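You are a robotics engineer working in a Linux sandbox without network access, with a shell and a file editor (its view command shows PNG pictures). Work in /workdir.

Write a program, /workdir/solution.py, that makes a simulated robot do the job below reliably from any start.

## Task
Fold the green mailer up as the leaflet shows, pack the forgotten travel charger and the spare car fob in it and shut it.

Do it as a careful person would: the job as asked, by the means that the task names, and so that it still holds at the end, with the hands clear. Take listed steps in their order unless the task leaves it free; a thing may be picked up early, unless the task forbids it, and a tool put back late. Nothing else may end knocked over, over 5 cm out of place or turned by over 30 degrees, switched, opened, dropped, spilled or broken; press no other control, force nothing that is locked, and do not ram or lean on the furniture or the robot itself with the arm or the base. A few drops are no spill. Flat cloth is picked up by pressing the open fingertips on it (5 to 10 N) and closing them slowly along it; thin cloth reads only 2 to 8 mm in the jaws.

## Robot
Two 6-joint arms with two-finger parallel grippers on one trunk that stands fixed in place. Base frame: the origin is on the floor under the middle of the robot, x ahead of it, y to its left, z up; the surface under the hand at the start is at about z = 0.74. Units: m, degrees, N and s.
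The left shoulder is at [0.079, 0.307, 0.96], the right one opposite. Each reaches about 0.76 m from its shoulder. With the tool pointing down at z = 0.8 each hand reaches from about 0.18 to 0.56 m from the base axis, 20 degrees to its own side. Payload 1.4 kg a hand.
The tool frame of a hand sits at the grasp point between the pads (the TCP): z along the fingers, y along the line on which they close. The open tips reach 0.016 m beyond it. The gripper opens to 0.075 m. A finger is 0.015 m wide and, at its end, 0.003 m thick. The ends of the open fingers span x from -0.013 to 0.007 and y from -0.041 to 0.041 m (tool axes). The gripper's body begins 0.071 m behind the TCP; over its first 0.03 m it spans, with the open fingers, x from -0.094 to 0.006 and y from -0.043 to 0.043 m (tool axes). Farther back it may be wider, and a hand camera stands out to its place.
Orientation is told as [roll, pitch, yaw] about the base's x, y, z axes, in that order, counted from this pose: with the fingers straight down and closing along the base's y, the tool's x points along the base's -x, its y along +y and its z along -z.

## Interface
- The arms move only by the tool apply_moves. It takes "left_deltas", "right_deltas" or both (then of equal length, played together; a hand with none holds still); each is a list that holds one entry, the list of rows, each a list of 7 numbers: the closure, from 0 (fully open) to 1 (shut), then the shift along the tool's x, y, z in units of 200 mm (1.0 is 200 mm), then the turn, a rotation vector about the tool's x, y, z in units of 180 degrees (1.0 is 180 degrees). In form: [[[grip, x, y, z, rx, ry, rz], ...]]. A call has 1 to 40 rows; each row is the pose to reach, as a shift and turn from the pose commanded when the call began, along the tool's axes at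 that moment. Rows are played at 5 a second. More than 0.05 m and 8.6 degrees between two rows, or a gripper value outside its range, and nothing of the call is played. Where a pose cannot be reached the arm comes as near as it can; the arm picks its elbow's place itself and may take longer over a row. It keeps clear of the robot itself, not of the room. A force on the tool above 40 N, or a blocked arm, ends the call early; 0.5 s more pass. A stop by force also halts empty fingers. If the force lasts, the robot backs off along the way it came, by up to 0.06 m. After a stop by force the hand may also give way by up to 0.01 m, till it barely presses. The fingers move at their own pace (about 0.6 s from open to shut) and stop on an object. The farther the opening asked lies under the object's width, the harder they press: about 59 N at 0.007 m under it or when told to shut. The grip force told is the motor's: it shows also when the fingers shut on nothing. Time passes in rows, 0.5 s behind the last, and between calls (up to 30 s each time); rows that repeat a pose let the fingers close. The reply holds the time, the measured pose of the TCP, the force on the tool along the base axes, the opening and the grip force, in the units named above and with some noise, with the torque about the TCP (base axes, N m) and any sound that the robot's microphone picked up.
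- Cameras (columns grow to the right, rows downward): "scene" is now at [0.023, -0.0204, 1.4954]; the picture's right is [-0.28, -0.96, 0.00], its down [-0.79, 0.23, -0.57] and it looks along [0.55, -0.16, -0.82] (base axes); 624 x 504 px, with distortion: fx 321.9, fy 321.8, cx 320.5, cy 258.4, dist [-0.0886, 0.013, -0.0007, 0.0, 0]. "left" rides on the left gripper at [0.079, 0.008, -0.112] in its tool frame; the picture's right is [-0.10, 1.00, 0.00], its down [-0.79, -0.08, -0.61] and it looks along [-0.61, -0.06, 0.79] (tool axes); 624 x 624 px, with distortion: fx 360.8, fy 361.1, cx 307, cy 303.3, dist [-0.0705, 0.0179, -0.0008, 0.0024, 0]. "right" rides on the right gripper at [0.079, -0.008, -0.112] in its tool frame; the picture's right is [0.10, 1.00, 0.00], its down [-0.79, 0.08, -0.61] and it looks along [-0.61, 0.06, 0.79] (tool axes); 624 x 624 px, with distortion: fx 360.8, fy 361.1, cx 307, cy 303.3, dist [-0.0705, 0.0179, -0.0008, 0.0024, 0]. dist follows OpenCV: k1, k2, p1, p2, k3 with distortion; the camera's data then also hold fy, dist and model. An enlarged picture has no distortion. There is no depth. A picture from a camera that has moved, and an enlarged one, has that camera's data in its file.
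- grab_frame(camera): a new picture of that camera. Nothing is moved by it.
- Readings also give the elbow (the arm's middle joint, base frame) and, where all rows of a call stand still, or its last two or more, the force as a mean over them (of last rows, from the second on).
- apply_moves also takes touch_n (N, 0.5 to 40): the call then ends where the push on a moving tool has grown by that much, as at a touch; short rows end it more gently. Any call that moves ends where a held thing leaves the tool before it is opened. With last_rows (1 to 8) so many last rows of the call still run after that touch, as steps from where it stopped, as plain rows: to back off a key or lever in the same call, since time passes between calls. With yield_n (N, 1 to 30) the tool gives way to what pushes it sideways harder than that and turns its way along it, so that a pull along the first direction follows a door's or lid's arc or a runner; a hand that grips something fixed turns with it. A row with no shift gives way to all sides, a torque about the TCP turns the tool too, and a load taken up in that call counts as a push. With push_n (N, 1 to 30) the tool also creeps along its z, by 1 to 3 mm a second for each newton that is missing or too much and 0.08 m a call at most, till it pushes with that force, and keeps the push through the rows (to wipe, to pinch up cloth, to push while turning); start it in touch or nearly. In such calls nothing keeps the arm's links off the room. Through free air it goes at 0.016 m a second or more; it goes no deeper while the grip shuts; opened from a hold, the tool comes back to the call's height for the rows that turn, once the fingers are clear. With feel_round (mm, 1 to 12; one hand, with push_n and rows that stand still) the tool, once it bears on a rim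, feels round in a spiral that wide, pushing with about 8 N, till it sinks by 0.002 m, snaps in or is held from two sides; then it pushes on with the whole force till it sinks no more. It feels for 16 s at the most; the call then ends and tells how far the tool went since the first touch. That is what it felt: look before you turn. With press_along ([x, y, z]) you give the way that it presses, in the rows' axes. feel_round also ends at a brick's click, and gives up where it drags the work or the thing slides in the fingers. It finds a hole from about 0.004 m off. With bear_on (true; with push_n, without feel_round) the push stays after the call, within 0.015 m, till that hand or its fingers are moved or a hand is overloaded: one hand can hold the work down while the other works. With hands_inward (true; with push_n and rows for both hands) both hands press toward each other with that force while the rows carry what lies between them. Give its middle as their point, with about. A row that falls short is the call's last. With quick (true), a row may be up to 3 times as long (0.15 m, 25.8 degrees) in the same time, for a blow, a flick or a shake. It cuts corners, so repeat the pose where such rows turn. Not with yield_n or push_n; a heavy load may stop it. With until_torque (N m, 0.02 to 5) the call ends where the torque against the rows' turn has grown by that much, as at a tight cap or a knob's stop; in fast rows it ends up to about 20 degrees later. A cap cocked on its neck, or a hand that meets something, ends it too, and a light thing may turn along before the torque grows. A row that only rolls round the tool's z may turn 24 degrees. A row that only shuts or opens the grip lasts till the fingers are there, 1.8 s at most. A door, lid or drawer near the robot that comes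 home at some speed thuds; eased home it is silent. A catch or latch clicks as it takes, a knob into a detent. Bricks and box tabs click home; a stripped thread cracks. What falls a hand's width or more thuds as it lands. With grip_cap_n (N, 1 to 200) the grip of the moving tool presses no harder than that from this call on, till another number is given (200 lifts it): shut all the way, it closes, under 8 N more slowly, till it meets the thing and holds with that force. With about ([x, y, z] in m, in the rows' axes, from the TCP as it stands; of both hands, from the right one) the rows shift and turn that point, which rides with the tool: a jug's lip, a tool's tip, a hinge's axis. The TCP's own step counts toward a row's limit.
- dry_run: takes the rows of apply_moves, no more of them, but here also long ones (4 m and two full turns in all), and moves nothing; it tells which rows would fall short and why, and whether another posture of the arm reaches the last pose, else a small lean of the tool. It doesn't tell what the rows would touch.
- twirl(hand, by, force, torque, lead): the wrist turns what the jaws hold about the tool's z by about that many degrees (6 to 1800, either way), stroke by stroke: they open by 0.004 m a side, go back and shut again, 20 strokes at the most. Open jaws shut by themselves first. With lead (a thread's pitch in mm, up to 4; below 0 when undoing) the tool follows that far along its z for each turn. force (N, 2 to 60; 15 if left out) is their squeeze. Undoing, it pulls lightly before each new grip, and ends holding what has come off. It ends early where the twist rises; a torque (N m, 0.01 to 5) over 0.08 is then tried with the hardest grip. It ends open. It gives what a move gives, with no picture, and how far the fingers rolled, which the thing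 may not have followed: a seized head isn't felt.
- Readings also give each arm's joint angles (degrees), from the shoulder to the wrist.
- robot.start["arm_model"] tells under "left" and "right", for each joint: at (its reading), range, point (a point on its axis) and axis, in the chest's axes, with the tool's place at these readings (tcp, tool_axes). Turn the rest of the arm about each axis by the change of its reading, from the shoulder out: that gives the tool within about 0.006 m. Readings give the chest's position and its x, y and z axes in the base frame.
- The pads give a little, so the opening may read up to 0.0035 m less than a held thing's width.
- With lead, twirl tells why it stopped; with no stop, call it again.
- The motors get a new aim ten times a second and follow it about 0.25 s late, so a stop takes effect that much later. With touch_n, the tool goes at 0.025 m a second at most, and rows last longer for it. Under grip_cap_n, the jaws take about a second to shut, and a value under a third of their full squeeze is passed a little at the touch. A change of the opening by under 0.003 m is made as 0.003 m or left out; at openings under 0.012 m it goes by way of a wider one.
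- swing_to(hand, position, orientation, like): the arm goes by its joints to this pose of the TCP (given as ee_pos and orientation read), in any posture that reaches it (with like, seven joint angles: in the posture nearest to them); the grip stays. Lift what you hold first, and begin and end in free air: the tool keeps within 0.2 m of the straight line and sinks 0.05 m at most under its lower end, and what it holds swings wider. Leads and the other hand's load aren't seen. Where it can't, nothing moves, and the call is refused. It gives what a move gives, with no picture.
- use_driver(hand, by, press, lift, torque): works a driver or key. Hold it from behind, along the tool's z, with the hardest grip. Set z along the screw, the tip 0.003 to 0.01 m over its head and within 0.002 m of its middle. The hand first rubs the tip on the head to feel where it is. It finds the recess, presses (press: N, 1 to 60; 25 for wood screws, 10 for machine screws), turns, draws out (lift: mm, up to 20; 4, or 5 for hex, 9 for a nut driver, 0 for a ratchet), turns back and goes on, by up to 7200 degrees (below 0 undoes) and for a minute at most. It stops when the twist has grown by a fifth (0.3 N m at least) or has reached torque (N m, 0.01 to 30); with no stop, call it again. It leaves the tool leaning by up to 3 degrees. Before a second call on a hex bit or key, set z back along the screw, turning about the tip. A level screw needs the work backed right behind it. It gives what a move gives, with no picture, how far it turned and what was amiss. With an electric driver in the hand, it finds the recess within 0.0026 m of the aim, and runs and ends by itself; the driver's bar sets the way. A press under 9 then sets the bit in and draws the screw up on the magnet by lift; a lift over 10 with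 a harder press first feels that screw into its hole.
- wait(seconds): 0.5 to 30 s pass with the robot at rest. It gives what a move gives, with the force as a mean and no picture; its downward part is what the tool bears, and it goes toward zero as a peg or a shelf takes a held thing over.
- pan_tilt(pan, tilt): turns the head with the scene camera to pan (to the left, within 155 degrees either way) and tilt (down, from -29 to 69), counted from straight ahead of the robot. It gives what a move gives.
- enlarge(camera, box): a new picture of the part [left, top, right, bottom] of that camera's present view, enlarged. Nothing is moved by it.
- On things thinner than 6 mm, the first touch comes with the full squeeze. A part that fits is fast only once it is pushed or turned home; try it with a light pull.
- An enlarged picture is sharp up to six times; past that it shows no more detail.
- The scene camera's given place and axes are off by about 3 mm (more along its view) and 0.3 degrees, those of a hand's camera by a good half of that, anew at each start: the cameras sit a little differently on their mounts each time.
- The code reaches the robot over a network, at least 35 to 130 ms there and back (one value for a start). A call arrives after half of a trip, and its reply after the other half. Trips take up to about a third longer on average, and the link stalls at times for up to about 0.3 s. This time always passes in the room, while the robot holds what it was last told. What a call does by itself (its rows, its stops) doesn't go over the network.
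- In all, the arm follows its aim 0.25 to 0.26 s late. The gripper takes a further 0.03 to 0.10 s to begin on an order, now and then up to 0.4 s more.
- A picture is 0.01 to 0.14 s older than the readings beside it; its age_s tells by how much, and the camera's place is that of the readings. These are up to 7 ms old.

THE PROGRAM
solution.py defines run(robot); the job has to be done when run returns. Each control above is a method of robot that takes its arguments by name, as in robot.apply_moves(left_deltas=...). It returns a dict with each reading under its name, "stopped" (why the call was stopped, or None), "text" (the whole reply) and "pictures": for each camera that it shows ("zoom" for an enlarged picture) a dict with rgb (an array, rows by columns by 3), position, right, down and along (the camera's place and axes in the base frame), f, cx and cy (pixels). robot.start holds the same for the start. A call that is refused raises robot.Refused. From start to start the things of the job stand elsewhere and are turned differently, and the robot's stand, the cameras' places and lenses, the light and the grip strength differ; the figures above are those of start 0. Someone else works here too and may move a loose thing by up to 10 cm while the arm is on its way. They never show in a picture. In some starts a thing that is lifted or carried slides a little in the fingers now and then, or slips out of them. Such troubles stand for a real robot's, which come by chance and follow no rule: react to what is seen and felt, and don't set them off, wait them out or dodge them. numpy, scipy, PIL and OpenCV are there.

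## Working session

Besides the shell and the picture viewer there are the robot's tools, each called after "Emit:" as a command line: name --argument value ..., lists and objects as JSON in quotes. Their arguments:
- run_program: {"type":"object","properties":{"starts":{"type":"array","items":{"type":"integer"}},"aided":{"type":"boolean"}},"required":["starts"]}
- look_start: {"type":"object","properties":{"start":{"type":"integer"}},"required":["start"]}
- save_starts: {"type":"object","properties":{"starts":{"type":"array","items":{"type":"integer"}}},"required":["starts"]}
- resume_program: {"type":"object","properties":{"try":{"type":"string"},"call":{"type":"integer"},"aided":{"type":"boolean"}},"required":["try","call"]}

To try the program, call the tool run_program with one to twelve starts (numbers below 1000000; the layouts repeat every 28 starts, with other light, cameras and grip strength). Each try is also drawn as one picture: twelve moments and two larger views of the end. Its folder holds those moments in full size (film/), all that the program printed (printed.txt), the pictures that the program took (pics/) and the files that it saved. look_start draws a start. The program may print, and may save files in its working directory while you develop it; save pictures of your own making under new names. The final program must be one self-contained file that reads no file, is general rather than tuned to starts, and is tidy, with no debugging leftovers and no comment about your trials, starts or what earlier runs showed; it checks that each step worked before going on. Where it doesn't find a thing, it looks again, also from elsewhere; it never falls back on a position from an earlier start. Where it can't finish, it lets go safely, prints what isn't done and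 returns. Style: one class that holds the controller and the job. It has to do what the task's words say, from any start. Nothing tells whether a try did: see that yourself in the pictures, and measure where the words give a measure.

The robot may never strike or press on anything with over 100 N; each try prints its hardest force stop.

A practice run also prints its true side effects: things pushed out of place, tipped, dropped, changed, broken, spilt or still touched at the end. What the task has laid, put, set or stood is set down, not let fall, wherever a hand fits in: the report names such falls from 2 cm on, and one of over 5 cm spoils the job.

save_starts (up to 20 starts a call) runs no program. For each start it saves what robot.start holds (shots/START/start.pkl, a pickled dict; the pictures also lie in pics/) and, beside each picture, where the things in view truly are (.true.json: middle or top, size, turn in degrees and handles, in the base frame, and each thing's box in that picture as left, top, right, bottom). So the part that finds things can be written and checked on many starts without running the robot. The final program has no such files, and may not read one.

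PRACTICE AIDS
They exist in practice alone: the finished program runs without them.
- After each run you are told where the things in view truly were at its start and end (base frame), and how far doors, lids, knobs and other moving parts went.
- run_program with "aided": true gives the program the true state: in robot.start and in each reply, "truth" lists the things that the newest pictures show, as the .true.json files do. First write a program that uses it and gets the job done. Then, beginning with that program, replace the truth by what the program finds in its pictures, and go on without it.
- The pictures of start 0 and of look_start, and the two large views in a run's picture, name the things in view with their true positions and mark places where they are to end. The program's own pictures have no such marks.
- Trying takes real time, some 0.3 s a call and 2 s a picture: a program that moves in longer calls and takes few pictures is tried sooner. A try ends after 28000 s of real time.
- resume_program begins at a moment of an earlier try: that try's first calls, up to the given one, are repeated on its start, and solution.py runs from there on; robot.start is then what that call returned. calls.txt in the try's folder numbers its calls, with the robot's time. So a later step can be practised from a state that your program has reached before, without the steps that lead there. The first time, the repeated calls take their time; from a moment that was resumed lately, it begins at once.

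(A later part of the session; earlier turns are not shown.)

```bash
cd /workdir; wc dev/*.py; cat dev/prim.py
```

```text
   73   184  4543 dev/blank.py
  126   527  8188 dev/exp.py
   30    87  1597 dev/kin.py
   70   253  3980 dev/lib.py
   95   361  5733 dev/model.py
   10    52   880 dev/mont.py
  266   965 20293 dev/prim.py
  670  2429 45214 total
from exp import *
Z=A(0,0,1); OTHER={'left':'right','right':'left'}; SG={'left':-1,'right':1}
def d2(a): return A(np.cos(np.radians(a)),np.sin(np.radians(a)),0)
def tool(cam,tau=0,n=None,sig=0):
    """camera toward azimuth cam; lean tau toward azimuth n; lean sig toward the camera"""
    R=frame((0,0,-1),d2(cam)); R=rv(np.cross(Z,d2(cam))*np.radians(sig))@R
    return R if n is None else rv(np.cross(Z,d2(n))*np.radians(tau))@R
def hold(b,h,u,v,R,N=12,up=40):
    b.go(**{h:[((u,v,up),R,1),((u,v,12),R,1)]}); b.go(**{h:[((u,v,3),R,1),((u,v,3),R,1,None,(0,0,-N))]},v=.08)
def edge_lift(b,h,E,n,cam,r,top,sig=0,rad=5,tan=1.5,k=0.,log=True):
    E=A(*E,0); N=d2(n); R=lambda t: tool(cam,t,n,sig); pt=(.005 if sig>3 else 0,.0375*np.sign(R(0)[:,1]@N),TIP)
    W=lambda P,t=10,F=None:(P,R(t),0,pt,F); G=lambda p,**kw: b.go(**{h:p},**kw)
    G([W(E+8*N+30*Z)])
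    G([W(E+8*N+6*Z),W(E+8*N,F=-2*Z)],v=.06); b.say('down',[h]); b.zero(h)
    G([W(E+8*N,F=-.8*Z),W(E,F=-.8*Z-1.5*N),W(E,F=-.5*Z-rad*N)],v=.05); b.say('edge',[h])
    def arc(a,F=True):
        t=np.radians(a); e=N*np.cos(t)+Z*np.sin(t); return W(E+r*(e-N),10-k*a,-rad*e+tan*min(1,a/20)*(Z*np.cos(t)-N*np.sin(t)))
    aa=np.linspace(0,top,7)
    for i in (0,2,4): G([arc(a) for a in aa[i+1:i+3]],v=.06); b.say('lift%d'%aa[i+2],[h])
    G([arc(a) for a in aa[4:1:-1]]+[W(E+10*N+20*Z)],v=.08); b.say('let go',[h])
    return R,pt
def pry(b,h,E,n,cam,top,sig=0,press=24,cap=10,step=9):
    E=A(*E,0); N=d2(n); R=lambda t: tool(cam,t,n,sig); sb=np.sign(R(0)[:,1]@N); x=.005 if sig>3 else 0
    PB=lambda w=.075:(x,sb*w/2,TIP); PA=lambda w=.075:(x,-sb*(w/2+.0015),TIP); G=lambda p,**kw: b.go(**{h:p},**kw)
    W=lambda P,t=10,F=None:(P,R(t),0,PB(),F)
    G([W(E+7*N+30*Z)])
    G([W(E+7*N+6*Z),W(E+7*N,F=-2*Z)],v=.06); b.say('down',[h]); b.zero(h)
    G([W(E+7*N,F=-.8*Z),W(E-2*N,F=-.8*Z-1*N)],v=.05); b.say('edge',[h])
    E=b.true(h,PB())[0]*A(1,1,0); Pa=E-76.5*N+3*Z
    G([W(E,3,-1.5*Z),(Pa,R(3),0,PA(),-press*Z)],v=.08); b.say('press',[h]); print(b.true(h,PB())[0].round(1))
    G([(Pa,R(3),1,PA(),-press*Z)]*3,grip_cap_n=cap)
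    for t in np.r_[0,np.arange(step,top+1,step)]:
        w=b.last[h+'_grip_width']
        if t: G([(Pa,R(-t),1,PA(w),-press*Z)],w=20)
        b.say(f'roll{t}',[h]); w=b.last[h+'_grip_width']; print(b.true(h,PB(w))[0].round(1),w,b.last[h+'_grip_force'])
        if w<.04 and not b.fake: raise Stop
    G([(Pa,R(-12),1,PA(w),-press*Z)],w=30)
    G([(Pa,R(-12),0,PA(w),-press*Z/2)]*2+[(Pa+20*Z+4*N,R(-12),0,PA())]); b.say('let go',[h])
def front_arc(b,a,F=True,u=60,sig=25,tau=20):
    N=d2(-90); t=np.radians(a); e=N*np.cos(t)+Z*np.sin(t); tg=Z*np.cos(t)-N*np.sin(t); c=np.interp(a,[12,30,70],[9,12,22])
    up=e if a+tau>90 else N*np.sin(np.radians(tau))+Z*np.cos(np.radians(tau)); R=tool(0,tau,-90,sig)
    return (A(u,-57.5,1.5)+67*e-1.5*tg-c*up,R,0,(.005,.0375*np.sign(R[:,1]@N),TIP),(np.interp(a,[12,25],[0,2.5])*tg-np.interp(a,[30,55],[4,0])*e) if F else None)
def front_arc(b,a,F=True,u=32,sig=33,tau=20):
    N=d2(-90); t=np.radians(a); e=N*np.cos(t)+Z*np.sin(t); tg=Z*np.cos(t)-N*np.sin(t); c=np.interp(a,[12,70,100],[9,10,18])
    R=tool(0,tau,-90,sig); up=e if a+tau>90 else N*np.sin(np.radians(tau))+Z*np.cos(np.radians(tau))
    return (A(u,-57.5,1.5)+67*e-1.5*tg-c*up,R,0,(.005,.0375*np.sign(R[:,1]@N),TIP),(np.interp(a,[12,25],[0,2.5])*tg-np.interp(a,[25,55],[2.5,0])*e) if F else None)

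def wrap(a): return (a+np.pi)%(2*np.pi)-np.pi
def drag(b,goal,N=7,tol=(.008,3),gain=1.35):
    for it in range(6):
        b.grab('scene'); b.fix(); yaw=np.degrees(b.B[2]); piv=A(0,10,0)
        dp=b.RB.T@(A(goal[0],goal[1],TAB)+rz(goal[2])@piv/1000-b.oB)*1000-piv; da=np.degrees(wrap(np.radians(goal[2])-b.B[2]))
        print('drag',b.B.round(3),round(yaw,1),dp.round(0),round(da,1))
        if np.linalg.norm(dp)<tol[0]*1000 and abs(da)<tol[1] or b.fake and it: return
        k=min(gain,60/max(abs(da),1e-3),120/np.linalg.norm(dp)); dp=dp*k; da*=k
        P={h:[piv+dp*t+95*d2(-yaw-SG[h]*90+da*(t-.5)) for t in np.linspace(0,1,5)] for h in H}; R={h:tool(180-yaw,20,-yaw-SG[h]*90) for h in H}
        b.go(**{h:[(P[h][0]+40*Z,R[h],1)] for h in H})
        b.go(**{h:[(P[h][0]+12*Z,R[h],1),(P[h][0]+3*Z,R[h],1,None,-N*Z)]+[(p+3*Z,R[h],1,None,-N*Z+.5*N*unit(p-q)) for p,q in zip(P[h][1:],P[h])] for h in H},v=.06); b.say('dragged')
        b.go(**{h:[(P[h][-1]+3*Z,R[h],1,None,-N*Z/2),(P[h][-1]+40*Z,R[h],1)] for h in H},v=.1)
def tipW(n,cam,a,z,tau,w=0,F=None,g=1,sig=0,pt=None):
    N=d2(n); return (N*a+d2(cam)*w+Z*z,tool(cam,tau,n,sig),g,pt,None if F is None else N*F[0]+Z*F[1])
def wedge(b,h,n,cam,edge,tau=55,deep=14,w=0):
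    W=lambda a,z,F=None:tipW(n,cam,a,z,tau,w,F=F); G=lambda p,**kw: b.go(**{h:p},**kw)
    G([W(edge+14,45)]); G([W(edge+14,10),W(edge+14,2.5,(0,-1.5))],v=.06); b.say('land',[h]); b.zero(h)
    G([W(edge+14,5),W(edge-deep,5)],v=.06); b.say('under',[h])
def away(b,*hs,z=.95):
    b.move(**{h:[(b.cmd[h][0]+A(0,-SG[h]*.02,.06),None,None),(A(.36,-SG[h]*.33,z),rpy(0,0,0),None)] for h in hs or H},v=.22,w=40)
def chain_pt(angs,lens,hinge,s):
    """point at length s beyond the hinge on the underside"""
    p=A(hinge,1.5); t=0
    for a,L in zip(angs,lens):
        t+=np.radians(a); d=min(s,L); p=p+d*A(np.cos(t),np.sin(t)); s-=d
        if s<=0: break
    return p+1.5*A(np.sin(t),-np.cos(t)),t
def back_wall(b):
    b.go(right=[tipW(90,0,310,60,55)],left=[((0,-30,60),tool(0,53,-90),1)])
    hold(b,'left',0,-30,tool(0,53,-90),15); b.say('hold')
    wedge(b,'right',90,0,296,deep=16)
    def P(angs,s,tau,F=0):
        p,t=chain_pt(angs,(67,112,60),57.5,s); return tipW(90,0,*p,tau,F=F*A(-np.sin(t),np.cos(t)))
    T=lambda a,z,t:tipW(90,0,a,z,t)
    b.go(right=[P((3,3,14),222,62,.3),P((10,9,15),212,72,.4),T(222,74,80),T(190,78,80)],v=.1); b.say('p2')
    b.go(right=[P((40,20),156,78,.6),P((60,25),162,74,.8),P((80,30),168,70,1)],v=.12); b.say('p3')
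    need(b,b.ang.get('B',0)>84,'lift'); b.go(right=[P((55,20),160,72),P((32,6),150,78),T(150,50,77),T(108,19,71)],v=.12); b.say('in')
    b.go(right=[P((35,),52,72,.5),P((50,),52,74,1.3),P((70,),52,70,2.5),P((90,),52,60,3.2)]+[P((a,0,0),52,t,a/26) for a,t in((110,54),(125,49),(147,45))],v=.08); b.say('p4')
    b.call('wait',seconds=8); b.say('held')
    b.go(right=[P((a,0,0),52,t) for a,t in((125,49),(100,56),(75,65),(55,70))],v=.1); b.say('back'); b.expect(B=80,L=1)
def front_wall(b):
    RH=tool(0,sig=40)
    b.go(right=[tipW(90,0,170,60,65),((20,190,180),tool(0,30,90,20),1),((30,160,265),tool(0,10,90,35),1),((30,10,265),tool(0,sig=35),1),((20,10,150),RH,1)],left=[((0,-30,30),tool(0,53,-90),1),((0,-60,60),tool(0,55,-90),1),tipW(-90,0,140,60,55,20)],v=.2)
    hold(b,'right',20,15,RH,12); b.say('hold')
    wedge(b,'left',-90,0,124.5,deep=14,w=25)
    def P(a,tau,F=0):
        p,t=chain_pt((a,),(67,),57.5,54); return tipW(-90,0,*p,tau,25,F=F*A(-np.sin(t),np.cos(t)))
    b.go(left=[P(15,58,.3),P(30,62,1),P(50,62,1.8)],v=.08); b.say('p1')
    b.go(left=[P(70,60,2.5),P(90,56,3.2)],v=.08); b.say('p2'); b.expect(F=140)
    b.go(left=[P(a,t,a/26) for a,t in((110,54),(125,52),(147,50))],v=.08); b.say('p3')
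    b.call('wait',seconds=8); b.say('held'); b.expect(F=82)
    b.go(left=[P(a,t) for a,t in((125,50),(100,54),(75,55),(55,55))],v=.1); b.say('back')
def pinchW(h,z=42,g=1,u=30,sig=35,F=None): return ((SG[h]*u,-57.5,z),tool(90-SG[h]*90,sig=sig),g,None,F)
def moved_W(W,R,c,d=0): return (R@(np.array(W[0],float)-c)+c+d,R@W[1],*W[2:])
def turn(b,goal):
    b.go(right=[((20,10,40),tool(0,sig=40),1),((25,0,100),tool(0,sig=35),.3),pinchW('right',100,.3),pinchW('right',42,.3)],left=[tipW(-90,0,160,80,45),((40,-260,200),tool(0,10,-90),1)],v=.15)
    b.go(right=[pinchW('right')]*4,grip_cap_n=200); b.say('pinch'); print(b.last['right_grip_width'])
    da=np.degrees(wrap(np.radians(goal[2])-b.B[2])); d=b.RB.T@(A(*goal[:2],TAB)-b.oB)*1000
    b.go(right=[moved_W(pinchW('right',44),rz(da*t),0,d*t) for t in np.linspace(0,1,7)],v=.1,w=30); b.say('turned')
    if b.fake: b.box=A(*goal[:2],np.radians(goal[2]))
    b.grab('scene'); b.fix(); print(b.B)
def need(b,ok,what):
    if not ok and not b.fake: print('FAILED',what); raise Stop
def pry(b,h,E,n,cam,top=25,press=27,t0=4.2):
    E=A(*E,0); N=d2(n); R=lambda t: tool(cam,t,n); sb=np.sign(R(0)[:,1]@N)
    PB=lambda w=.075:(0,sb*w/2,TIP); PA=lambda w=.075:(0,-sb*(w/2+.0015),TIP); G=lambda p,**kw: b.go(**{h:p},**kw)
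    W=lambda P,t=10,F=None:(P,R(t),0,PB(),F)
    def tell(t): w=b.last[h+'_grip_width']; print(' ',t,b.true(h,PB(w))[0].round(1),b.true(h,PA(w))[0].round(1),w,b.last[h+'_grip_force']); return w
    G([W(E+7*N+25*Z)])
    G([W(E+7*N+6*Z),W(E+7*N,F=-2*Z)],v=.06); b.zero(h)
    G([W(E+7*N,F=-.8*Z),W(E-1*N,F=-.8*Z-1*N)],v=.05); b.say('edge',[h])
    E=b.true(h,PB())[0]*A(1,1,0); Pa=E-76.5*N+3*Z; F=-press*Z-1.2*N
    G([W(E,t0,-1.5*Z-1.2*N),(Pa,R(t0),0,PA(),F)],v=.08); tell('press')
    G([(Pa,R(t0),1,PA(),F)],grip_cap_n=8); w0=w=tell('grip'); Pa=Pa+N*(.074-w)*1000; top=top*.074/max(w,.055)
    G([(Pa,R(-top),1,PA(w-.002),-press*Z)],w=30)
    b.say('roll',[h]); w=tell('roll')
    G([(Pa,R(-14),1,PA(w),-press*Z),(Pa,R(-13),0,PA(w),-press*Z/2),(Pa+20*Z+4*N,R(-12),0,PA())],w=30); b.say('let go',[h])
    return w>.05 and w0-w<.006
M=np.diag([-1.,1,1]); MY=np.diag([1.,-1,1])
def side(h,W):
    """waypoint written for the right hand, mirrored for the left"""
    if h=='right': return W
    W=list(W)+[None]*(5-len(W))
    return (M@np.array(W[0],float),M@W[1]@MY,W[2],None if W[3] is None else MY@np.array(W[3]),None if W[4] is None else M@np.array(W[4],float))
def sgo(b,h,path,**kw): return b.go(**{h:[side(h,W) for W in path]},**kw)
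def ear_W(back,phi,F=0,gap=0,z=22,wall=80):
    s=1 if back else -1; t=np.radians(phi); rho=np.interp(phi,[0,140],[30,41]); e=A(np.cos(t),-s*np.sin(t),0); nrm=A(np.sin(t),s*np.cos(t),0)
    P=A(93,s*(57.5+z/np.tan(np.radians(wall))),z)+rho*e+(5.5+gap)*nrm
    R=tool(-90,60,0,np.interp(phi,[70,140],[0,28])) if back else tool(0,sig=47)
    return (P,R,1,None,-F*nrm)
def ears(b,h,hold=5):
    S=h[0].upper()
    for back in (0,1):
        E=lambda *a,**k: ear_W(back,*a,wall=76 if back else 90,**k); nm=S+'FB'[back]+'E'
        W=E(0,gap=14); up=lambda W,d:(W[0]+d,*W[1:3])
        sgo(b,h,[up(W,A(50,0,40)),up(W,A(25,0,8)),W] if back else [up(W,A(10,0,70)),W],v=.2); b.say('at',[h])
        sgo(b,h,[E(a,a/80) for a in (0,30,60,90)],v=.1); b.say('90',[h]); b.expect(**{nm:135})
        sgo(b,h,[E(a,a/75) for a in (115,145)],v=.08); b.say('140',[h])
        b.call('wait',seconds=hold); b.say('held',[h]); b.expect(**{nm:80})
        sgo(b,h,[E(a) for a in (115,90,65)]+[up(E(65),A(60,0,40 if back else 15))]+([] if back else [((200,60,60),tool(-90,60,0),1)]),v=.15); b.say('back',[h])
def rollW(angs,s,tau,w,F=0,sig=25,v=0,gap=0):
    p,t=chain_pt(angs,(67.1,6.9,70),96.2,74+s); nrm=A(np.sin(t),-np.cos(t)); R=tool(-90,tau,0,sig); sy=np.sign(R[0,1]); y=A(R[0,1],R[2,1])*sy
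    k=3*(nrm@y>0); p=p+gap*nrm
    return (A(p[0],v,p[1]),R,1-w/75,(.005*(sig>3),-sy*(w/2+k)/1000,TIP),A(-nrm[0],0,-nrm[1])*F)
def side_up(b,h):
    o=OTHER[h]; W0=side(o,pinchW('right',43)); Wl=moved_W(moved_W(W0,rx(-8),A(0,57.5,0)),ry(4*SG[o]),A(96*SG[o],0,0))
    T=lambda a,z:((a,0,z),tool(-90,55,0),1)
    b.go(**{o:[Wl],h:[side(h,T(255,40))]},v=.15); b.say('tilt')
    sgo(b,h,[T(252,7),T(218,6)],v=.08); b.say('under',[h])
    b.go(**{o:[W0[:4]+((0,0,-2),)]},v=.08); b.say('down')
    b.smooth=1
    G=lambda p,**kw: sgo(b,h,[rollW(*x) for x in p],**kw)
    G([((15,6,6),48,60,0,.3,0),((35,10,10),49,60,0,.5,8),((55,18,15),50,50,0,.7,18)],v=.1); b.say('up55',[h]); b.expect(**{h[0].upper()+'O':60})
    G([((75,28,24),51,35,35,.8),((88,38,34),52,20,75,1)],v=.08); b.say('up88',[h])
    return G
def lidW(B=90,g=1,F=None,back=0,lid=0,dv=0):
    R=tool(0,sig=55); W=(A(74,57.5,119.5)-R[:,2]*back,R,g,None,F)
    return moved_W(moved_W(W,rx(lid),A(0,57.5,68.5)),rx(B-90),A(0,57.5,1.5),A(0,dv,0))
def side_up(b,h,W0,sig=35):
    o=OTHER[h]; Wl=moved_W(W0[:4],ry(4*SG[o]),A(96*SG[o],0,0))
    T=lambda a,z:((a,0,z),tool(-90,55,0),1)
    b.go(**{o:[Wl],h:[side(h,T(255,40))]},v=.15); b.say('tilt')
    sgo(b,h,[T(252,7),T(218,6)],v=.08); b.say('under',[h])
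    b.go(**{o:[W0]},v=.08); b.say('down')
    b.smooth=1
    G=lambda p,**kw: sgo(b,h,[rollW(*x[:5],sig=x[5] if len(x)>5 else sig) for x in p],**kw)
    G([((15,6,6),48,60,0,.3,0),((35,10,10),49,60,0,.5,10),((55,18,15),50,50,0,.7,24)],v=.1); b.say('up55',[h]); b.expect(**{h[0].upper()+'O':60})
    G([((75,28,24),51,35,35,.8),((88,38,34),52,20,75,1)],v=.08); b.say('up88')
    return G
def ears(b,h,hold=5,top=(137,145)):
    S=h[0].upper()
    for back in (1,0):
        E=lambda *a,**k: ear_W(back,*a,wall=87,**k); nm=S+'FB'[back]+'E'
        W=E(0,gap=14); up=lambda W,d:(W[0]+d,*W[1:3])
        sgo(b,h,[up(W,A(70,0,30)),up(W,A(25,0,8)),W] if back else [up(W,A(10,0,70)),W],v=.2); b.say('at',[h])
        sgo(b,h,[E(a,a/80) for a in (0,30,60,90)],v=.1); b.say('90',[h]); b.expect(**{nm:135})
        sgo(b,h,[E(a,a/75) for a in (115,top[back])],v=.08); b.say('140',[h])
        b.call('wait',seconds=hold); b.say('held',[h]); b.expect(**{nm:80})
        sgo(b,h,[E(a) for a in (115,90,65)]+[up(E(65),A(60,0,40 if back else 15))]+([((190,-60,90),tool(0,sig=47),1)] if back else [((230,-20,60),tool(-90,55,0),1)]),v=.15); b.say('back',[h])
def roll_in(b,h,G):
    G([((90,46,44),52,12,75,1.1),((90,57,55),52,8,75,1.3),((90,68,66),52,4,55,1.5),((90,80,78),52,0,32,1.5)],v=.06); b.say('248',[h])
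    b.smooth=0; W=rollW((90,90,90),52,0,9,sig=35); sgo(b,h,[(W[0],W[1],1,W[3])]*2,grip_cap_n=200); b.say('squeeze',[h]); print(b.last[h+'_grip_width'])
    P,R=b.true(h); b.go(**{h:[(P,R,1,None,(0,0,-6)),(P-A(0,0,5),R,1,None,(0,0,-17))]},grip_cap_n=10,v=.06); b.say('seat',[h]); print(b.last[h+'_grip_width'])
    P,R=b.true(h); return P,R
HB=A(0,57.5,68.6); HT=A(0,57.5,180.3)
def cornerW(g=1,F=None,back=0):
    R=tool(0,sig=45); return (A(58,57.5,164)-R[:,2]*back,R,g,None,F)
def tuckW(T,g=1,F=None,back=0,lid=0,sig=65):
    R=tool(0,sig=sig); return moved_W(moved_W((A(55,57.5,202)-R[:,2]*back,R,g,None,F),rx(T),HT),rx(lid),HB)
def wing_W(phi,F=0,gap=0):
    t=np.radians(phi); rho=np.interp(phi,[0,140],[36,44]); e=A(np.cos(t),-np.sin(t),0); nrm=A(np.sin(t),np.cos(t),0)
    return (A(84.8,57.5,134)+rho*e+(5.5+gap)*nrm,tool(-90,60,0,np.interp(phi,[70,150],[0,32])),1,None,-F*nrm)
def lid_pt(L,T,d,gap=0):
    p,t=chain_pt((90,L,T),(67.1,111.7,70),57.5,178.8+d); n=A(0,np.sin(t),-np.cos(t)); return A(0,*p)+gap*n,n
def item(b,name):
    for t in b.truth or b.r.start['truth']:
        if name in t['name']: return b.RB.T@(A(*t['centre'])-b.oB)*1000*A(1,1,0),t['yaw']-np.degrees(b.B[2])
def pack(b,h,P,yaw,width):
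    az=min((yaw,yaw+180),key=lambda a:abs(wrap(np.radians(a+90)))); R=tool(az,sig=30); R2=tool(-90,sig=30); Q=A(SG[h]*31,4,0); G=lambda p,**k:b.go(**{h:p},**k)
    G([(P+130*Z,R,0),(P+40*Z,R,0)],v=.22); G([(P+7*Z,R,0)],v=.08); G([(P+7*Z,R,1)],grip_cap_n=25); b.say('grip',[h]); print(b.last[h+'_grip_width'])
    G([(P+110*Z,R,1),((SG[h]*200,-15,120),R2,1),(Q+A(0,-10,110),R2,1),(Q+40*Z,R2,1)],v=.18); G([(Q+10*Z,R2,1,None,(0,0,-2))],v=.06); b.say('down',[h]); g=1-(width+10)/75
    G([(Q+10*Z,R2,g)]*2+[(Q+A(0,-5,110),R2,g),(A(SG[h]*230,-10,170),tool(90-SG[h]*90,sig=30),g)],v=.15); b.say('packed',[h])
def corner(b,h):
    sgo(b,h,[((190,40,230),tool(0,sig=45),.1),cornerW(.1,back=85),cornerW(.1)],v=.2); sgo(b,h,[cornerW(),cornerW(F=(0,0,-5))],grip_cap_n=200); b.say('corner',[h]); print(b.last[h+'_grip_width'])
def wing(b,h,top=153):
    up=lambda W,d:(W[0]+d,*W[1:3]); W=wing_W(0,gap=14)
    sgo(b,h,[((220,60,170),W[1],1),up(W,A(45,4,10)),W],v=.2); b.say('at',[h])
    sgo(b,h,[wing_W(a,1+a/55) for a in (0,30,60,90,120,top)],v=.1); b.say('bent'); b.call('wait',seconds=5)
    sgo(b,h,[wing_W(a) for a in (120,90,70)]+[up(wing_W(70),A(70,0,30))],v=.15); b.say('back'); b.expect(**{h[0].upper()+'W':90})
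def tuck(b,h):
    sgo(b,h,[cornerW(.6),cornerW(.6),tuckW(3,.6),tuckW(3,1),tuckW(3,F=(0,0,-5))],v=.1); b.say('tuck',[h])
    sgo(b,h,[tuckW(T,lid=-T/8,F=(0,1,-6)) for T in (20,40,60,84)],v=.1); b.say('rolled',[h]); b.call('wait',seconds=5)
    sgo(b,h,[tuckW(62,lid=-5),tuckW(45),tuckW(45,.6),tuckW(45,.6),tuckW(45,.6,back=70)],v=.12); b.say('let go',[h]); b.expect(T=45)
def pushW(L,T,N=0,gap=0,d=34,u=0):
    p,n=lid_pt(L,T,d,4.5+gap); return (p+A(u,0,0),tool(0,np.interp(L+T,[70,160],[0,30]),-90,40),1,None,-N*n)
def stopW(gap=0,F=0,up=0): return ((-15,59+5.5+gap,48+up),tool(0,12,90,45),1,None,(0,-F,0))
def shut(b,h):
    o=OTHER[h]; S=lambda p,q,**k:b.go(**{h:[side(h,W) for W in p],o:[side(o,W) for W in q]},**k)
    W=pushW(0,45,gap=15); sgo(b,h,[(W[0]+A(110,0,40),*W[1:3]),(W[0]+A(0,0,25),*W[1:3]),W],v=.2); b.say('over',[h])
    sgo(b,h,[pushW(0,45),pushW(14,47,.6),pushW(28,50,.8)],v=.06); b.say('L28',[h]); b.expect(L=52,T=62)
    sgo(b,h,[pushW(42,54,1),pushW(52,62,1.4)],v=.06); b.say('L52',[h])
    sgo(b,o,[((190,110,120),stopW()[1],1),stopW(30,up=20),stopW(10),stopW()],v=.2); b.say('stop',[o])
    S([pushW(53,80,3),pushW(53,97,4),pushW(53,115,4.8)],[stopW(F=1),stopW(F=2.5),stopW(F=3.5)],v=.06); b.say('T115')
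    S([pushW(60,115,4.8),pushW(67,112,4.5)],[stopW(F=3.5)],v=.05); b.say('in'); b.expect(L=67,T=104)
    S([pushW(67,100,1),pushW(67,100,0,gap=15)],[stopW(F=0)],v=.08); b.say('off')
    def P(L,gap=0,N=0): p,t=chain_pt((90,L),(67.1,111.7),57.5,67.1+85); n=A(0,np.sin(t),-np.cos(t)); return (A(0,*p)+(4.5+gap)*n,tool(0,sig=35),1,None,-N*n)
    W=pushW(67,100,0,gap=15); sgo(b,h,[(W[0]+A(0,0,60),*W[1:3]),P(66,25)],v=.15); b.say('top',[h])
    sgo(b,h,[P(66),P(78,0,3),P(90,0,5),P(91,0,8)],v=.06); b.say('shut',[h]); b.expect(L=90,T=90); b.call('wait',seconds=6)
    S([P(90),P(90,60),((200,0,170),tool(0,sig=20),1)],[stopW(20),stopW(30,up=60),((200,60,170),tool(0,sig=20),1)],v=.15); b.say('done')
def edgeW(L,T,sig,F=0,gap=0,c=16):
    """fin ridge on the tuck's free edge"""
    p,t=chain_pt((90,L,T),(67.1,111.7,70),57.5,178.8+59); P=A(0,*p); R=tool(-90,sig=sig); n=R@A(-1,0,1)/2**.5
    e=unit(P-HB); f=-F*e+(.1*(F>0)/np.linalg.norm(P-HB)*1000)*A(0,-e[2],e[1])
    return (P-gap*n,R,1,(-.005-c*.000707,0,TIP-c*.000707),f)
def topW(L,N=0,gap=0,s=88,tau=None):
    p,t=chain_pt((90,L),(67.1,111.7),57.5,67.1+s); n=A(0,np.sin(t),-np.cos(t))
    return (A(0,*p)+(3.5+gap)*n,tool(0,sig=38),1,None,-N*n)
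def shut(b,h):
    o=OTHER[h]; S=lambda p,q,**k:b.go(**{h:[side(h,W) for W in p],o:[side(o,W) for W in q]},**k); up=lambda W,d:(W[0]+d,*W[1:3]); zoom=lambda: b.zoom(b.oB+A(0,0,.05),.14)
    W=pushW(0,45,gap=15,d=24); sgo(b,h,[up(W,A(110,0,40)),up(W,A(0,0,25)),W],v=.2); b.say('over',[h])
    sgo(b,h,[pushW(L,45+L/14,L/40,d=24) for L in (0,15,30,45,60,72,83)],v=.08); b.say('L83',[h]); b.expect(L=83); b.call('wait',seconds=4); b.expect(L=47)
    W=edgeW(47,45,14,gap=14)
    sgo(b,h,[pushW(62,47,d=24),pushW(44,45,d=24),pushW(44,45,d=24,gap=35),up(W,A(0,0,30)),W],v=.15); b.say('edge',[h])
    sgo(b,o,[((190,110,120),stopW()[1],1),stopW(30,up=20),stopW(10),stopW(-1)],v=.2); b.say('stop',[o])
    S([edgeW(47,47,14,.5),edgeW(46,65,16,1.8),edgeW(44,90,23,2.5)],[stopW(-1),stopW(-1,.5),stopW(-1,1)],v=.06); b.say('T90'); b.expect(T=120)
    S([edgeW(42,120,32,3.2)],[stopW(-1,1.8)],v=.06); b.say('T120'); b.call('wait',seconds=4); b.expect(T=67)
    S([edgeW(44,90,23,1),edgeW(46,66,16),edgeW(46,66,16,gap=15)],[stopW(-1)],v=.08); b.say('off')
    P=lambda L,T,*a,**k:pushW(L,T,*a,d=40,**k)
    sgo(b,h,[P(47,67,gap=35),P(47,67,gap=8)],v=.15); b.say('at',[h])
    S([P(47,67),P(49,80,1.2),P(51,92,2.2)],[stopW(-1),stopW(-1),stopW(-1,.5)],v=.06); b.say('T92'); b.expect(L=52,T=112)
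    S([P(53,112,3.5)],[stopW(-1,2)],v=.06); b.say('T112')
    S([P(60,113,3.5),P(67,111,3.5)],[stopW(-1,2)],v=.05); b.say('in'); b.expect(L=67,T=104); zoom()
    need(b,b.ang['L']>60 and b.ang['T']>100,'in')
    S([P(67,100,1),P(67,100,0,gap=15)],[stopW(0)],v=.08); b.say('off')
    need(b,b.ang['T']>100,'in')
    sgo(b,h,[up(P(67,100,0,gap=15),A(0,0,65)),topW(66,gap=25)],v=.15); b.say('top',[h])
    sgo(b,h,[topW(66),topW(78,3),topW(90,5),topW(91,8)],v=.06); b.say('shut',[h]); b.expect(L=90,T=90); b.call('wait',seconds=6)
    S([topW(90),topW(90,gap=60),((200,0,170),tool(0,sig=20),1)],[stopW(20),stopW(30,up=60),((200,60,170),tool(0,sig=20),1)],v=.15); b.say('done'); zoom()
    b.call('wait',seconds=10); b.say('later')
```

```bash
cd /workdir; cat dev/exp.py; cat dev/model.py
```

```text
from blank import *; from kin import *
H=('left','right'); TIP=0.016; TAB=0.74; STIFF=A(75,75,70,10.5,11,10)
def unit(v): v=np.array(v,float); return v/np.linalg.norm(v)
def frame(z,x):
    z=unit(z); x=unit(np.array(x,float)-z*(np.array(x)@z)); return np.c_[x,np.cross(z,x),z]
def lean(t,az,x):
    t=np.radians(t); az=np.radians(az); return frame((-np.sin(t)*np.cos(az),-np.sin(t)*np.sin(az),-np.cos(t)),x)
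SHORT={'right front ear':'RFE','left front ear':'LFE','right back ear':'RBE','left back ear':'LBE','front wall':'F','back wall':'B','lid':'L','tuck flap':'T','right lid wing':'RW','left lid wing':'LW','right outer wall':'RO','right wall top':'RT','right inner wall':'RI','left outer wall':'LO','left wall top':'LT','left inner wall':'LI'}
class Stop(Exception): pass
class Exp(Bot):
    def __init__(s,robot,key,resume=None):
        Bot.__init__(s,robot); s.key=key; st=pickle.load(open(f'/workdir/shots/{key}/start.pkl','rb'))
        s.K={h:Kin(st,h) for h in H}; s.z={h:np.zeros(12) for h in H}; s.ang={}; s.off={h:np.zeros(3) for h in H}; s.box=None; s.upd(robot.start)
        f=f'/workdir/dev/cal{key}.pkl'
        if os.path.exists(f): s.z=pickle.load(open(f,'rb'))
        s.q={h:joints(s.last,h) for h in H}; s.fake=isinstance(robot,Fake)
        s.fix()
        if resume:
            import glob
            l=[l for l in pickle.load(open(glob.glob(f'/workdir/runs/{resume[0]}*/log.pkl')[0],'rb')) if l['n']==resume[1]][0]
            s.cmd=l['cmd']; s.n=resume[1]; s.last=l['state']; s.upd(l['r']); s.off=l.get('off',s.off); s.ang.update(l.get('ang',{})); s.box=l.get('B',s.box); s.fix(); s.box=l.get('box',s.box); s.q={h:joints(s.last,h) for h in H}
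            if not s.fake and 'left_ee_pos' in robot.start: s.last=robot.start
            if not s.fake and robot.start.get('stopped'): s.cmd.update({h:[*s.pose(h),s.cmd[h][2]] for h in H if h+'_deltas' in l['kw']})
            if s.fake: robot.st=dict(l['state']); robot.P={h:tuple(s.cmd[h][:2]) for h in H}; robot.q=dict(s.q)
    def upd(s,r):
        s.seen={}
        if getattr(s,'fake',0) and getattr(s,'live',0): return
        for t in r.get('truth',[]):
            if t['name']=='green mailer': s.box=A(*t['centre'][:2],np.radians(t['yaw'])); s.boxz=t['centre'][2]; s.tilt=t['tilt']
            elif t['name'][13:] in SHORT: s.seen[SHORT[t['name'][13:]]]=t['now']
        if not getattr(s,'fake',0): s.ang.update(s.seen)
    def fix(s): s.B=np.array(s.box); s.RB=rz(np.degrees(s.B[2])); s.oB=A(s.B[0],s.B[1],TAB)
    def call(s,name,**kw):
        r=Bot.call(s,name,**kw); s.upd(r); s.log[-1].update(off={h:s.off[h].copy() for h in H},box=s.box,B=s.B,ang=dict(s.ang))
        for x in r.get('text','').split('\n'):
            if any(w in x for w in('reach','sound','click','thud','crack','heard')): print('  !!',x)
        if name=='apply_moves' and not getattr(s,'fake',0) and ('out of reach' in r['text'] or (r['stopped'] and not kw.get('touch_n'))): print(r['stopped']); s.say('FAIL'); raise Stop
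        return r
    def corr(s,h,q):
        return s.K[h].fk(q,True)[2]@s.z[h][:6]
    def true(s,h,pt=(0,0,TIP)):
        p,R=s.pose(h); x=s.corr(h,joints(s.last,h)); R=rv(x[3:])@R
        return s.RB.T@(p+x[:3]+R@np.array(pt)-s.oB)*1000-s.off[h],s.RB.T@R
    def tocmd(s,h,P,R,pt,F=None):
        R=s.RB@R; c=s.oB+s.RB@(np.array(P)+s.off[h])/1000; p=c-R@np.array(pt)
        q,e=s.K[h].ik(p,R,s.q[h]); x=s.corr(h,q); p=p-x[:3]; R=rv(-x[3:])@R
        q,e=s.K[h].ik(p,R,q); s.q[h]=q
        if F is not None:
            F=s.RB@np.array(F,float); q=q+s.K[h].fk(q,True)[2].T@np.r_[F,np.cross(R@np.array(pt),F)]/STIFF; p,R=s.K[h].fk(q)
        m=s.K[h].margin(q)
        if e>1e-3 or m.min()<1: print('  IK?',h,np.round(P),np.degrees(q).round(0),e)
        return p,R
    def go(s,left=None,right=None,**kw):
        a={}
        if s.fake and os.environ.get('AUDIT'):
            import model
            ideal=s.__dict__.setdefault('ideal',dict(s.cmd)); keep=s.cmd; s.cmd=ideal
            pa={h:[(s.oB+s.RB@np.array(w[0])/1000-s.RB@w[1]@np.array(w[3] if len(w)>3 and w[3] is not None else (0,0,TIP)),s.RB@w[1],w[2]) for w in p] for h,p in(('left',left),('right',right)) if p}
            rows=s.interp(pa,.06,25); s.cmd=keep; model.audit(s,rows)
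            for h in rows: ideal[h]=rows[h][-1]
        for h,path in(('left',left),('right',right)):
            if path:
                a[h]=[]
                for w in path:
                    P,R,g=w[:3]; pt=w[3] if len(w)>3 and w[3] is not None else (0,0,TIP); a[h].append((*s.tocmd(h,P,R,pt,w[4] if len(w)>4 else None),g))
                s.__dict__.setdefault('want',{})[h]=(np.array(P,float),pt)
        return s.move(**a,**kw)
    def expect(s,**k):
        if s.fake: s.ang.update(k)
    def zero(s,h,axis=2):
        P,pt=s.want[h]
        if not s.fake: s.off[h][axis]+=s.true(h,pt)[0][axis]-P[axis]
    def say(s,tag,hands=H):
        o=f"[{s.n} t{s.last['t']:.0f} w{time.time()-s.t0:.0f}] {tag} "
        for h in hands:
            if h in getattr(s,'want',{}):
                P,pt=s.want[h]; t,_=s.true(h,pt); o+=f"{h[0]}{np.round(t,0).astype(int).tolist()} e{np.round(t-P,0).astype(int).tolist()} F{np.round(s.RB.T@s.last[h+'_ft_force']).astype(int).tolist()} "
        d=s.RB.T@A(*(s.box[:2]-s.B[:2]),0)*1000
        o+=f"| box{d[:2].round(0).astype(int).tolist()}{np.degrees(s.box[2]-s.B[2]):.0f}"+(f" tilt{s.tilt}" if s.tilt else '')+' '+' '.join(f'{k}{v:.0f}' for k,v in sorted(s.seen.items()) if abs(v)>=1)
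        print(o.replace(', ',','))
    def calibrate(s):
        park={'left':(A(.3,.35,.95),rpy(0,0,0),1),'right':(A(.3,-.35,.95),rpy(0,0,0),1)}; D={h:[] for h in H}
        views=[((.38,.14,.84),(0,0,-30)),((.40,.14,.84),(0,0,-90)),((.38,.16,.84),(-35,0,0)),((.42,.12,.86),(0,-25,-40)),((.32,.12,.84),(0,0,10))]
        for P,o in views:
            s.move(left=[(A(*P),rpy(*o),1)]*3,right=[(A(P[0],-P[1],P[2]),rpy(-o[0],o[1],-o[2]),1)]*3)
            for h in H:
                c=s.grab(h); pm,Rm=s.pose(h); x,E,n=fit_hand(c,pm,s.B)
                D[h].append((c,s.K[h].fk(joints(s.last,h),True)[2],pm,Rm,*E,x))
        s.solve(D)
    def solve(s,D):
        for h in H:
            sig=np.r_[[.03]*6,[.0015]*3,[.003]*3]
            def cor(z,d): return d[1]@z[:6]+np.r_[d[3]@z[6:9],d[3]@z[9:]]
            F=lambda y: np.concatenate([((d[7]-cor(y*sig,d))/np.r_[[.001]*3,[.004]*3]) for d in D[h]]+[y])
            r=least_squares(F,np.zeros(12),loss='soft_l1'); s.z[h]=r.x*sig
            print(h,np.degrees(s.z[h][:6]).round(1),(s.z[h][6:9]*1000).round(1),[len(d[4]) for d in D[h]],'res',np.abs(r.fun[:-12]).reshape(-1,6).mean(0).round(1))
        pickle.dump(s.z,open(f'/workdir/dev/cal{s.key}.pkl','wb'))
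class Fake:
    fake=True
    def __init__(s,key):
        import json
        s.start=pickle.load(open(f'/workdir/shots/{key}/start.pkl','rb')); s.start['truth']=json.load(open(f'/workdir/shots/{key}/pics/000_scene.true.json'))['things']
        s.st=dict(s.start); s.K={h:Kin(s.start,h) for h in H}; s.P={h:(np.array(s.st[h+'_ee_pos']),rpy(*s.st[h+'_orientation'])) for h in H}; s.q={h:joints(s.st,h) for h in H}; s.trace=[]
    def apply_moves(s,**kw):
        s.st=dict(s.st,text='')
        for h in H:
            if h+'_deltas' in kw:
                p0,R=s.P[h]; bad=None
                for row in kw[h+'_deltas'][0]:
                    p=p0+R@row[1:4]*.2; Rr=R@rv(np.array(row[4:])*np.pi); s.q[h],e=s.K[h].ik(p,Rr,s.q[h]); m=s.K[h].margin(s.q[h])
                    if e>1e-3 or m.min()<1: bad=(h,p.round(3),np.degrees(s.q[h]).round(0))
                if bad: s.st['text']+=f'out of reach {bad}\n'
                s.P[h]=(p,Rr); s.st[h+'_ee_pos']=p; s.st[h+'_orientation']=torpy(Rr); s.st[h+'_joint angles']=np.insert(np.degrees(s.q[h]),2,0); n=len(kw[h+'_deltas'][0])
        s.st['t']+=n*.2+.55
        return s.st
    def __getattr__(s,k): return lambda **kw: dict(s.st,text='',pictures={**s.start['pictures'],'zoom':s.start['pictures']['scene']})

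def main(body,key=4,resume=None):
    def run(robot):
        b=Exp(robot,key,resume)
        b.live=1
        try: b.scene=b.grab('scene'); body(b)
        except Stop: pass
        finally:
            if not b.fake: b.save()
    return run
from exp import *
def mir(p): return [(-u,v) for u,v in p][::-1]
def flipv(p): return [(u,-v) for u,v in p][::-1]
def sym(p): return p+mir(p)
EAR=[(93,60.5),(142.5,60.5),(145.8,64),(145.8,107.5),(121,121),(93,122.5)]
WING=[(84.8,126.5),(95,127.5),(105,132),(115,139.5),(125,150),(134,161),(142.3,173.5),(142.3,208.5),(84.8,228.5)]
PAN={'0':(None,None,None,sym([(96.2,-57.5),(96.2,57.5)])),
 'F':('0',(0,-57.5),(0,-1),sym([(93,-124.5),(93,-57.5)])),'B':('0',(0,57.5),(0,1),sym([(93,57.5),(93,124.6)])),
 'L':('B',(0,124.6),(0,1),sym([(84.8,124.6),(84.8,236.3)])),'T':('L',(0,236.3),(0,1),sym([(80,236.3)]+arc((60,276),20,0,90,4)))}
for S,k in(('R',1),('L',-1)):
    m=(lambda p:p) if k>0 else mir
    PAN[S+'FE']=('F',(93*k,0),(k,0),m(flipv(EAR))); PAN[S+'BE']=('B',(93*k,0),(k,0),m(EAR)); PAN[S+'W']=('L',(84.8*k,0),(k,0),m(WING))
    PAN[S+'O']=('0',(96.2*k,0),(k,0),m([(96.2,-58.5),(163.3,-58.5),(163.3,58.5),(96.2,58.5)]))
    PAN[S+'T']=(S+'O',(163.3*k,0),(k,0),m([(163.3,-54.7),(170.2,-54.7),(170.2,54.7),(163.3,54.7)]))
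    PAN[S+'I']=(S+'T',(170.2*k,0),(k,0),m([(170.2,-54.7),(234.5,-51.5),(234.5,51.5),(170.2,54.7)]))
def frames(ang):
    T={}
    for n,(par,p,o,_) in PAN.items():
        if par is None: T[n]=(np.eye(3),np.zeros(3)); continue
        R=rv(np.cross(A(*o,0),[0,0,1])*np.radians(ang.get(n,0))); p=A(*p,1.5); Rp,tp=T[par]; T[n]=(Rp@R,Rp@(p-R@p)+tp)
    return T
def at(ang,n,u,v,z=0): R,t=frames(ang)[n]; return R@A(u,v,z)+t
def hand_pts(w):
    P=[];L=[]
    for sg in(1,-1):
        for s_ in np.arange(0,88,4.):
            for x in np.linspace(-5-min(s_,65),6,int(4+s_/6)):
                for y in(0,np.interp(s_,[0,30,75],[3,7,25])): P.append((x,sg*(w/2+y),16-s_)); L.append('tip' if s_<10 else 'fin')
    for x in np.linspace(-94,6,12):
        for y in np.linspace(-43,43,10):
            for z in(-71,-86,-101): P.append((x,y,z)); L.append('body')
    for a in np.arange(0,6.28,.4):
        for z in np.arange(-230,-100,12): P.append((-45+32*np.cos(a),32*np.sin(a),z)); L.append('wrist')
    for x in np.arange(6,70,8): P.append((x,0,-105)); L.append('stick')
    for x in(64,79,94):
        for y in(-20,0,20):
            for z in(-100,-128): P.append((x,y,z)); L.append('cam')
    return np.array(P),np.array(L)
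def poly_d(poly,Q):
    a=np.array(poly,float); e=np.roll(a,-1,0)-a; d=Q[:,None]-a; t=np.clip((d*e).sum(-1)/(e*e).sum(-1),0,1)
    dist=np.linalg.norm(d-t[...,None]*e,axis=-1).min(1); c=e[:,0]*d[...,1]-e[:,1]*d[...,0]
    return np.where((c>=0).all(1)|(c<=0).all(1),0,dist)
def cloud(W,w=None):
    P,R,g=W[:3]; pt=W[3] if len(W)>3 and W[3] is not None else (0,0,TIP); X,L=hand_pts(75*(1-g) if w is None else w)
    return np.array(P)+(X-np.array(pt)*1000)@R.T,L
def clear(W,ang,lim=8,w=None):
    X,L=cloud(W,w); o=[]
    for n,(R,t) in frames(ang).items():
        Y=(X-t)@R; d=np.hypot(poly_d(PAN[n][3],Y[:,:2]),Y[:,2]-1.5)-1.5
        for part in('tip','fin','body','wrist','stick','cam'):
            m=d[L==part].min()
            if m<lim: o.append(f'{n}/{part}:{m:.0f}')
    i=X[:,2].argmin()
    if L[i]!='tip' and X[i,2]<lim: o.append(f'table/{L[i]}:{X[i,2]:.0f}')
    return ' '.join(o)
_st=pickle.load(open('/workdir/shots/4/start.pkl','rb')); _K={h:Kin(_st,h) for h in H}
def reach(h,W,xc,yc=0,yaw=-90):
    P,R,g=W[:3]; pt=W[3] if len(W)>3 and W[3] is not None else (0,0,TIP); RB=rz(yaw); R=RB@R; p=A(xc,yc,TAB)+RB@np.array(P)/1000-R@np.array(pt)
    q,e=_K[h].ik(p,R,it=80); m=_K[h].margin(q); X=A(xc,yc,TAB)+cloud(W)[0]@RB.T/1000; near=X[(X[:,2]<.90),0].min()
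    return ('far' if e>1e-3 else f'j{m.argmin()}:{m.min():.0f}')+(f' near{near:.3f}' if near<.17 else '')
from scipy.spatial import cKDTree
def tube(a,b,r):
    d=unit(b-a); e=unit(np.cross(d,[.3,.5,.8])); f=np.cross(d,e)
    return np.array([a+(b-a)*t+r*(np.cos(x)*e+np.sin(x)*f) for t in np.linspace(0,1,int(np.linalg.norm(b-a)/.015)+2) for x in np.arange(0,6.28,.5)])
_HP={}
def arm_cloud(K,q,w):
    p,R,J,P,W=K.fk(q,True); w=round(w/5)*5
    if w not in _HP: X,L=hand_pts(w); k=(L!='wrist')|(X[:,2]>-170); _HP[w]=(X[k],L[k])
    X,L=_HP[w]; j5=p+R@A(-.044,0,-.166); o=unit(P[4]-j5)
    parts=[('fore',tube(P[2],P[3],.036)),('j4',tube(P[3]-.045*W[3],P[3]+.045*W[3],.034)),('j45',tube(P[3],j5,.033)),('motor',tube(j5,j5+.085*o,.033))]
    return np.vstack([p+X@R.T/1000]+[x for _,x in parts]),np.concatenate([L]+[[n]*len(x) for n,x in parts])
def audit(b,rows):
    hits={}; T=frames(b.ang)
    def note(k,d,i):
        if k not in hits or d<hits[k][0]: hits[k]=(d,i)
    n=len(next(iter(rows.values()))); fq=b.__dict__.setdefault('aq',dict(b.q)); fw=b.__dict__.setdefault('aw',{h:75*(1-b.cmd[h][2]) for h in H})
    for i in range(n):
        C={}
        for h in H:
            if h in rows: p,R,g=rows[h][i]; fq[h],_=b.K[h].ik(p,R,fq[h]); fw[h]=75*(1-g)
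            C[h]=arm_cloud(b.K[h],fq[h],fw[h])
            if h not in rows: continue
            Xw,L=C[h]; X=(Xw-b.oB)@b.RB*1000
            k=(Xw[:,2]<.9)&(Xw[:,2]>.78)
            if k.any() and Xw[k,0].min()<.165: note(h[0]+':plate',(Xw[k,0].min()-.15)*1000,i)
            j=np.where(np.isin(L,('tip','fin')),1e3,X[:,2]).argmin()
            if X[j,2]<8: note(f'{h[0]}:table/{L[j]}',X[j,2],i)
            for nm,(R,t) in T.items():
                Y=(X-t)@R; k=np.abs(Y[:,2]-1.5)<14
                if not k.any(): continue
                d=np.hypot(poly_d(PAN[nm][3],Y[k,:2]),Y[k,2]-1.5)-1.5
                for part in set(L[k][d<8]): note(f'{h[0]}:{nm}/{part}',d[L[k]==part].min(),i)
        d,j=cKDTree(C['left'][0]).query(C['right'][0]); m=d.argmin()
        if d[m]<.03: note(f"arms {C['left'][1][j[m]]}/{C['right'][1][m]}",d[m]*1000,i)
    if hits: print(f'  near[{b.n+1}/{n}]',' '.join(f'{k}:{d:.0f}@{i}' for k,(d,i) in hits.items()))
```

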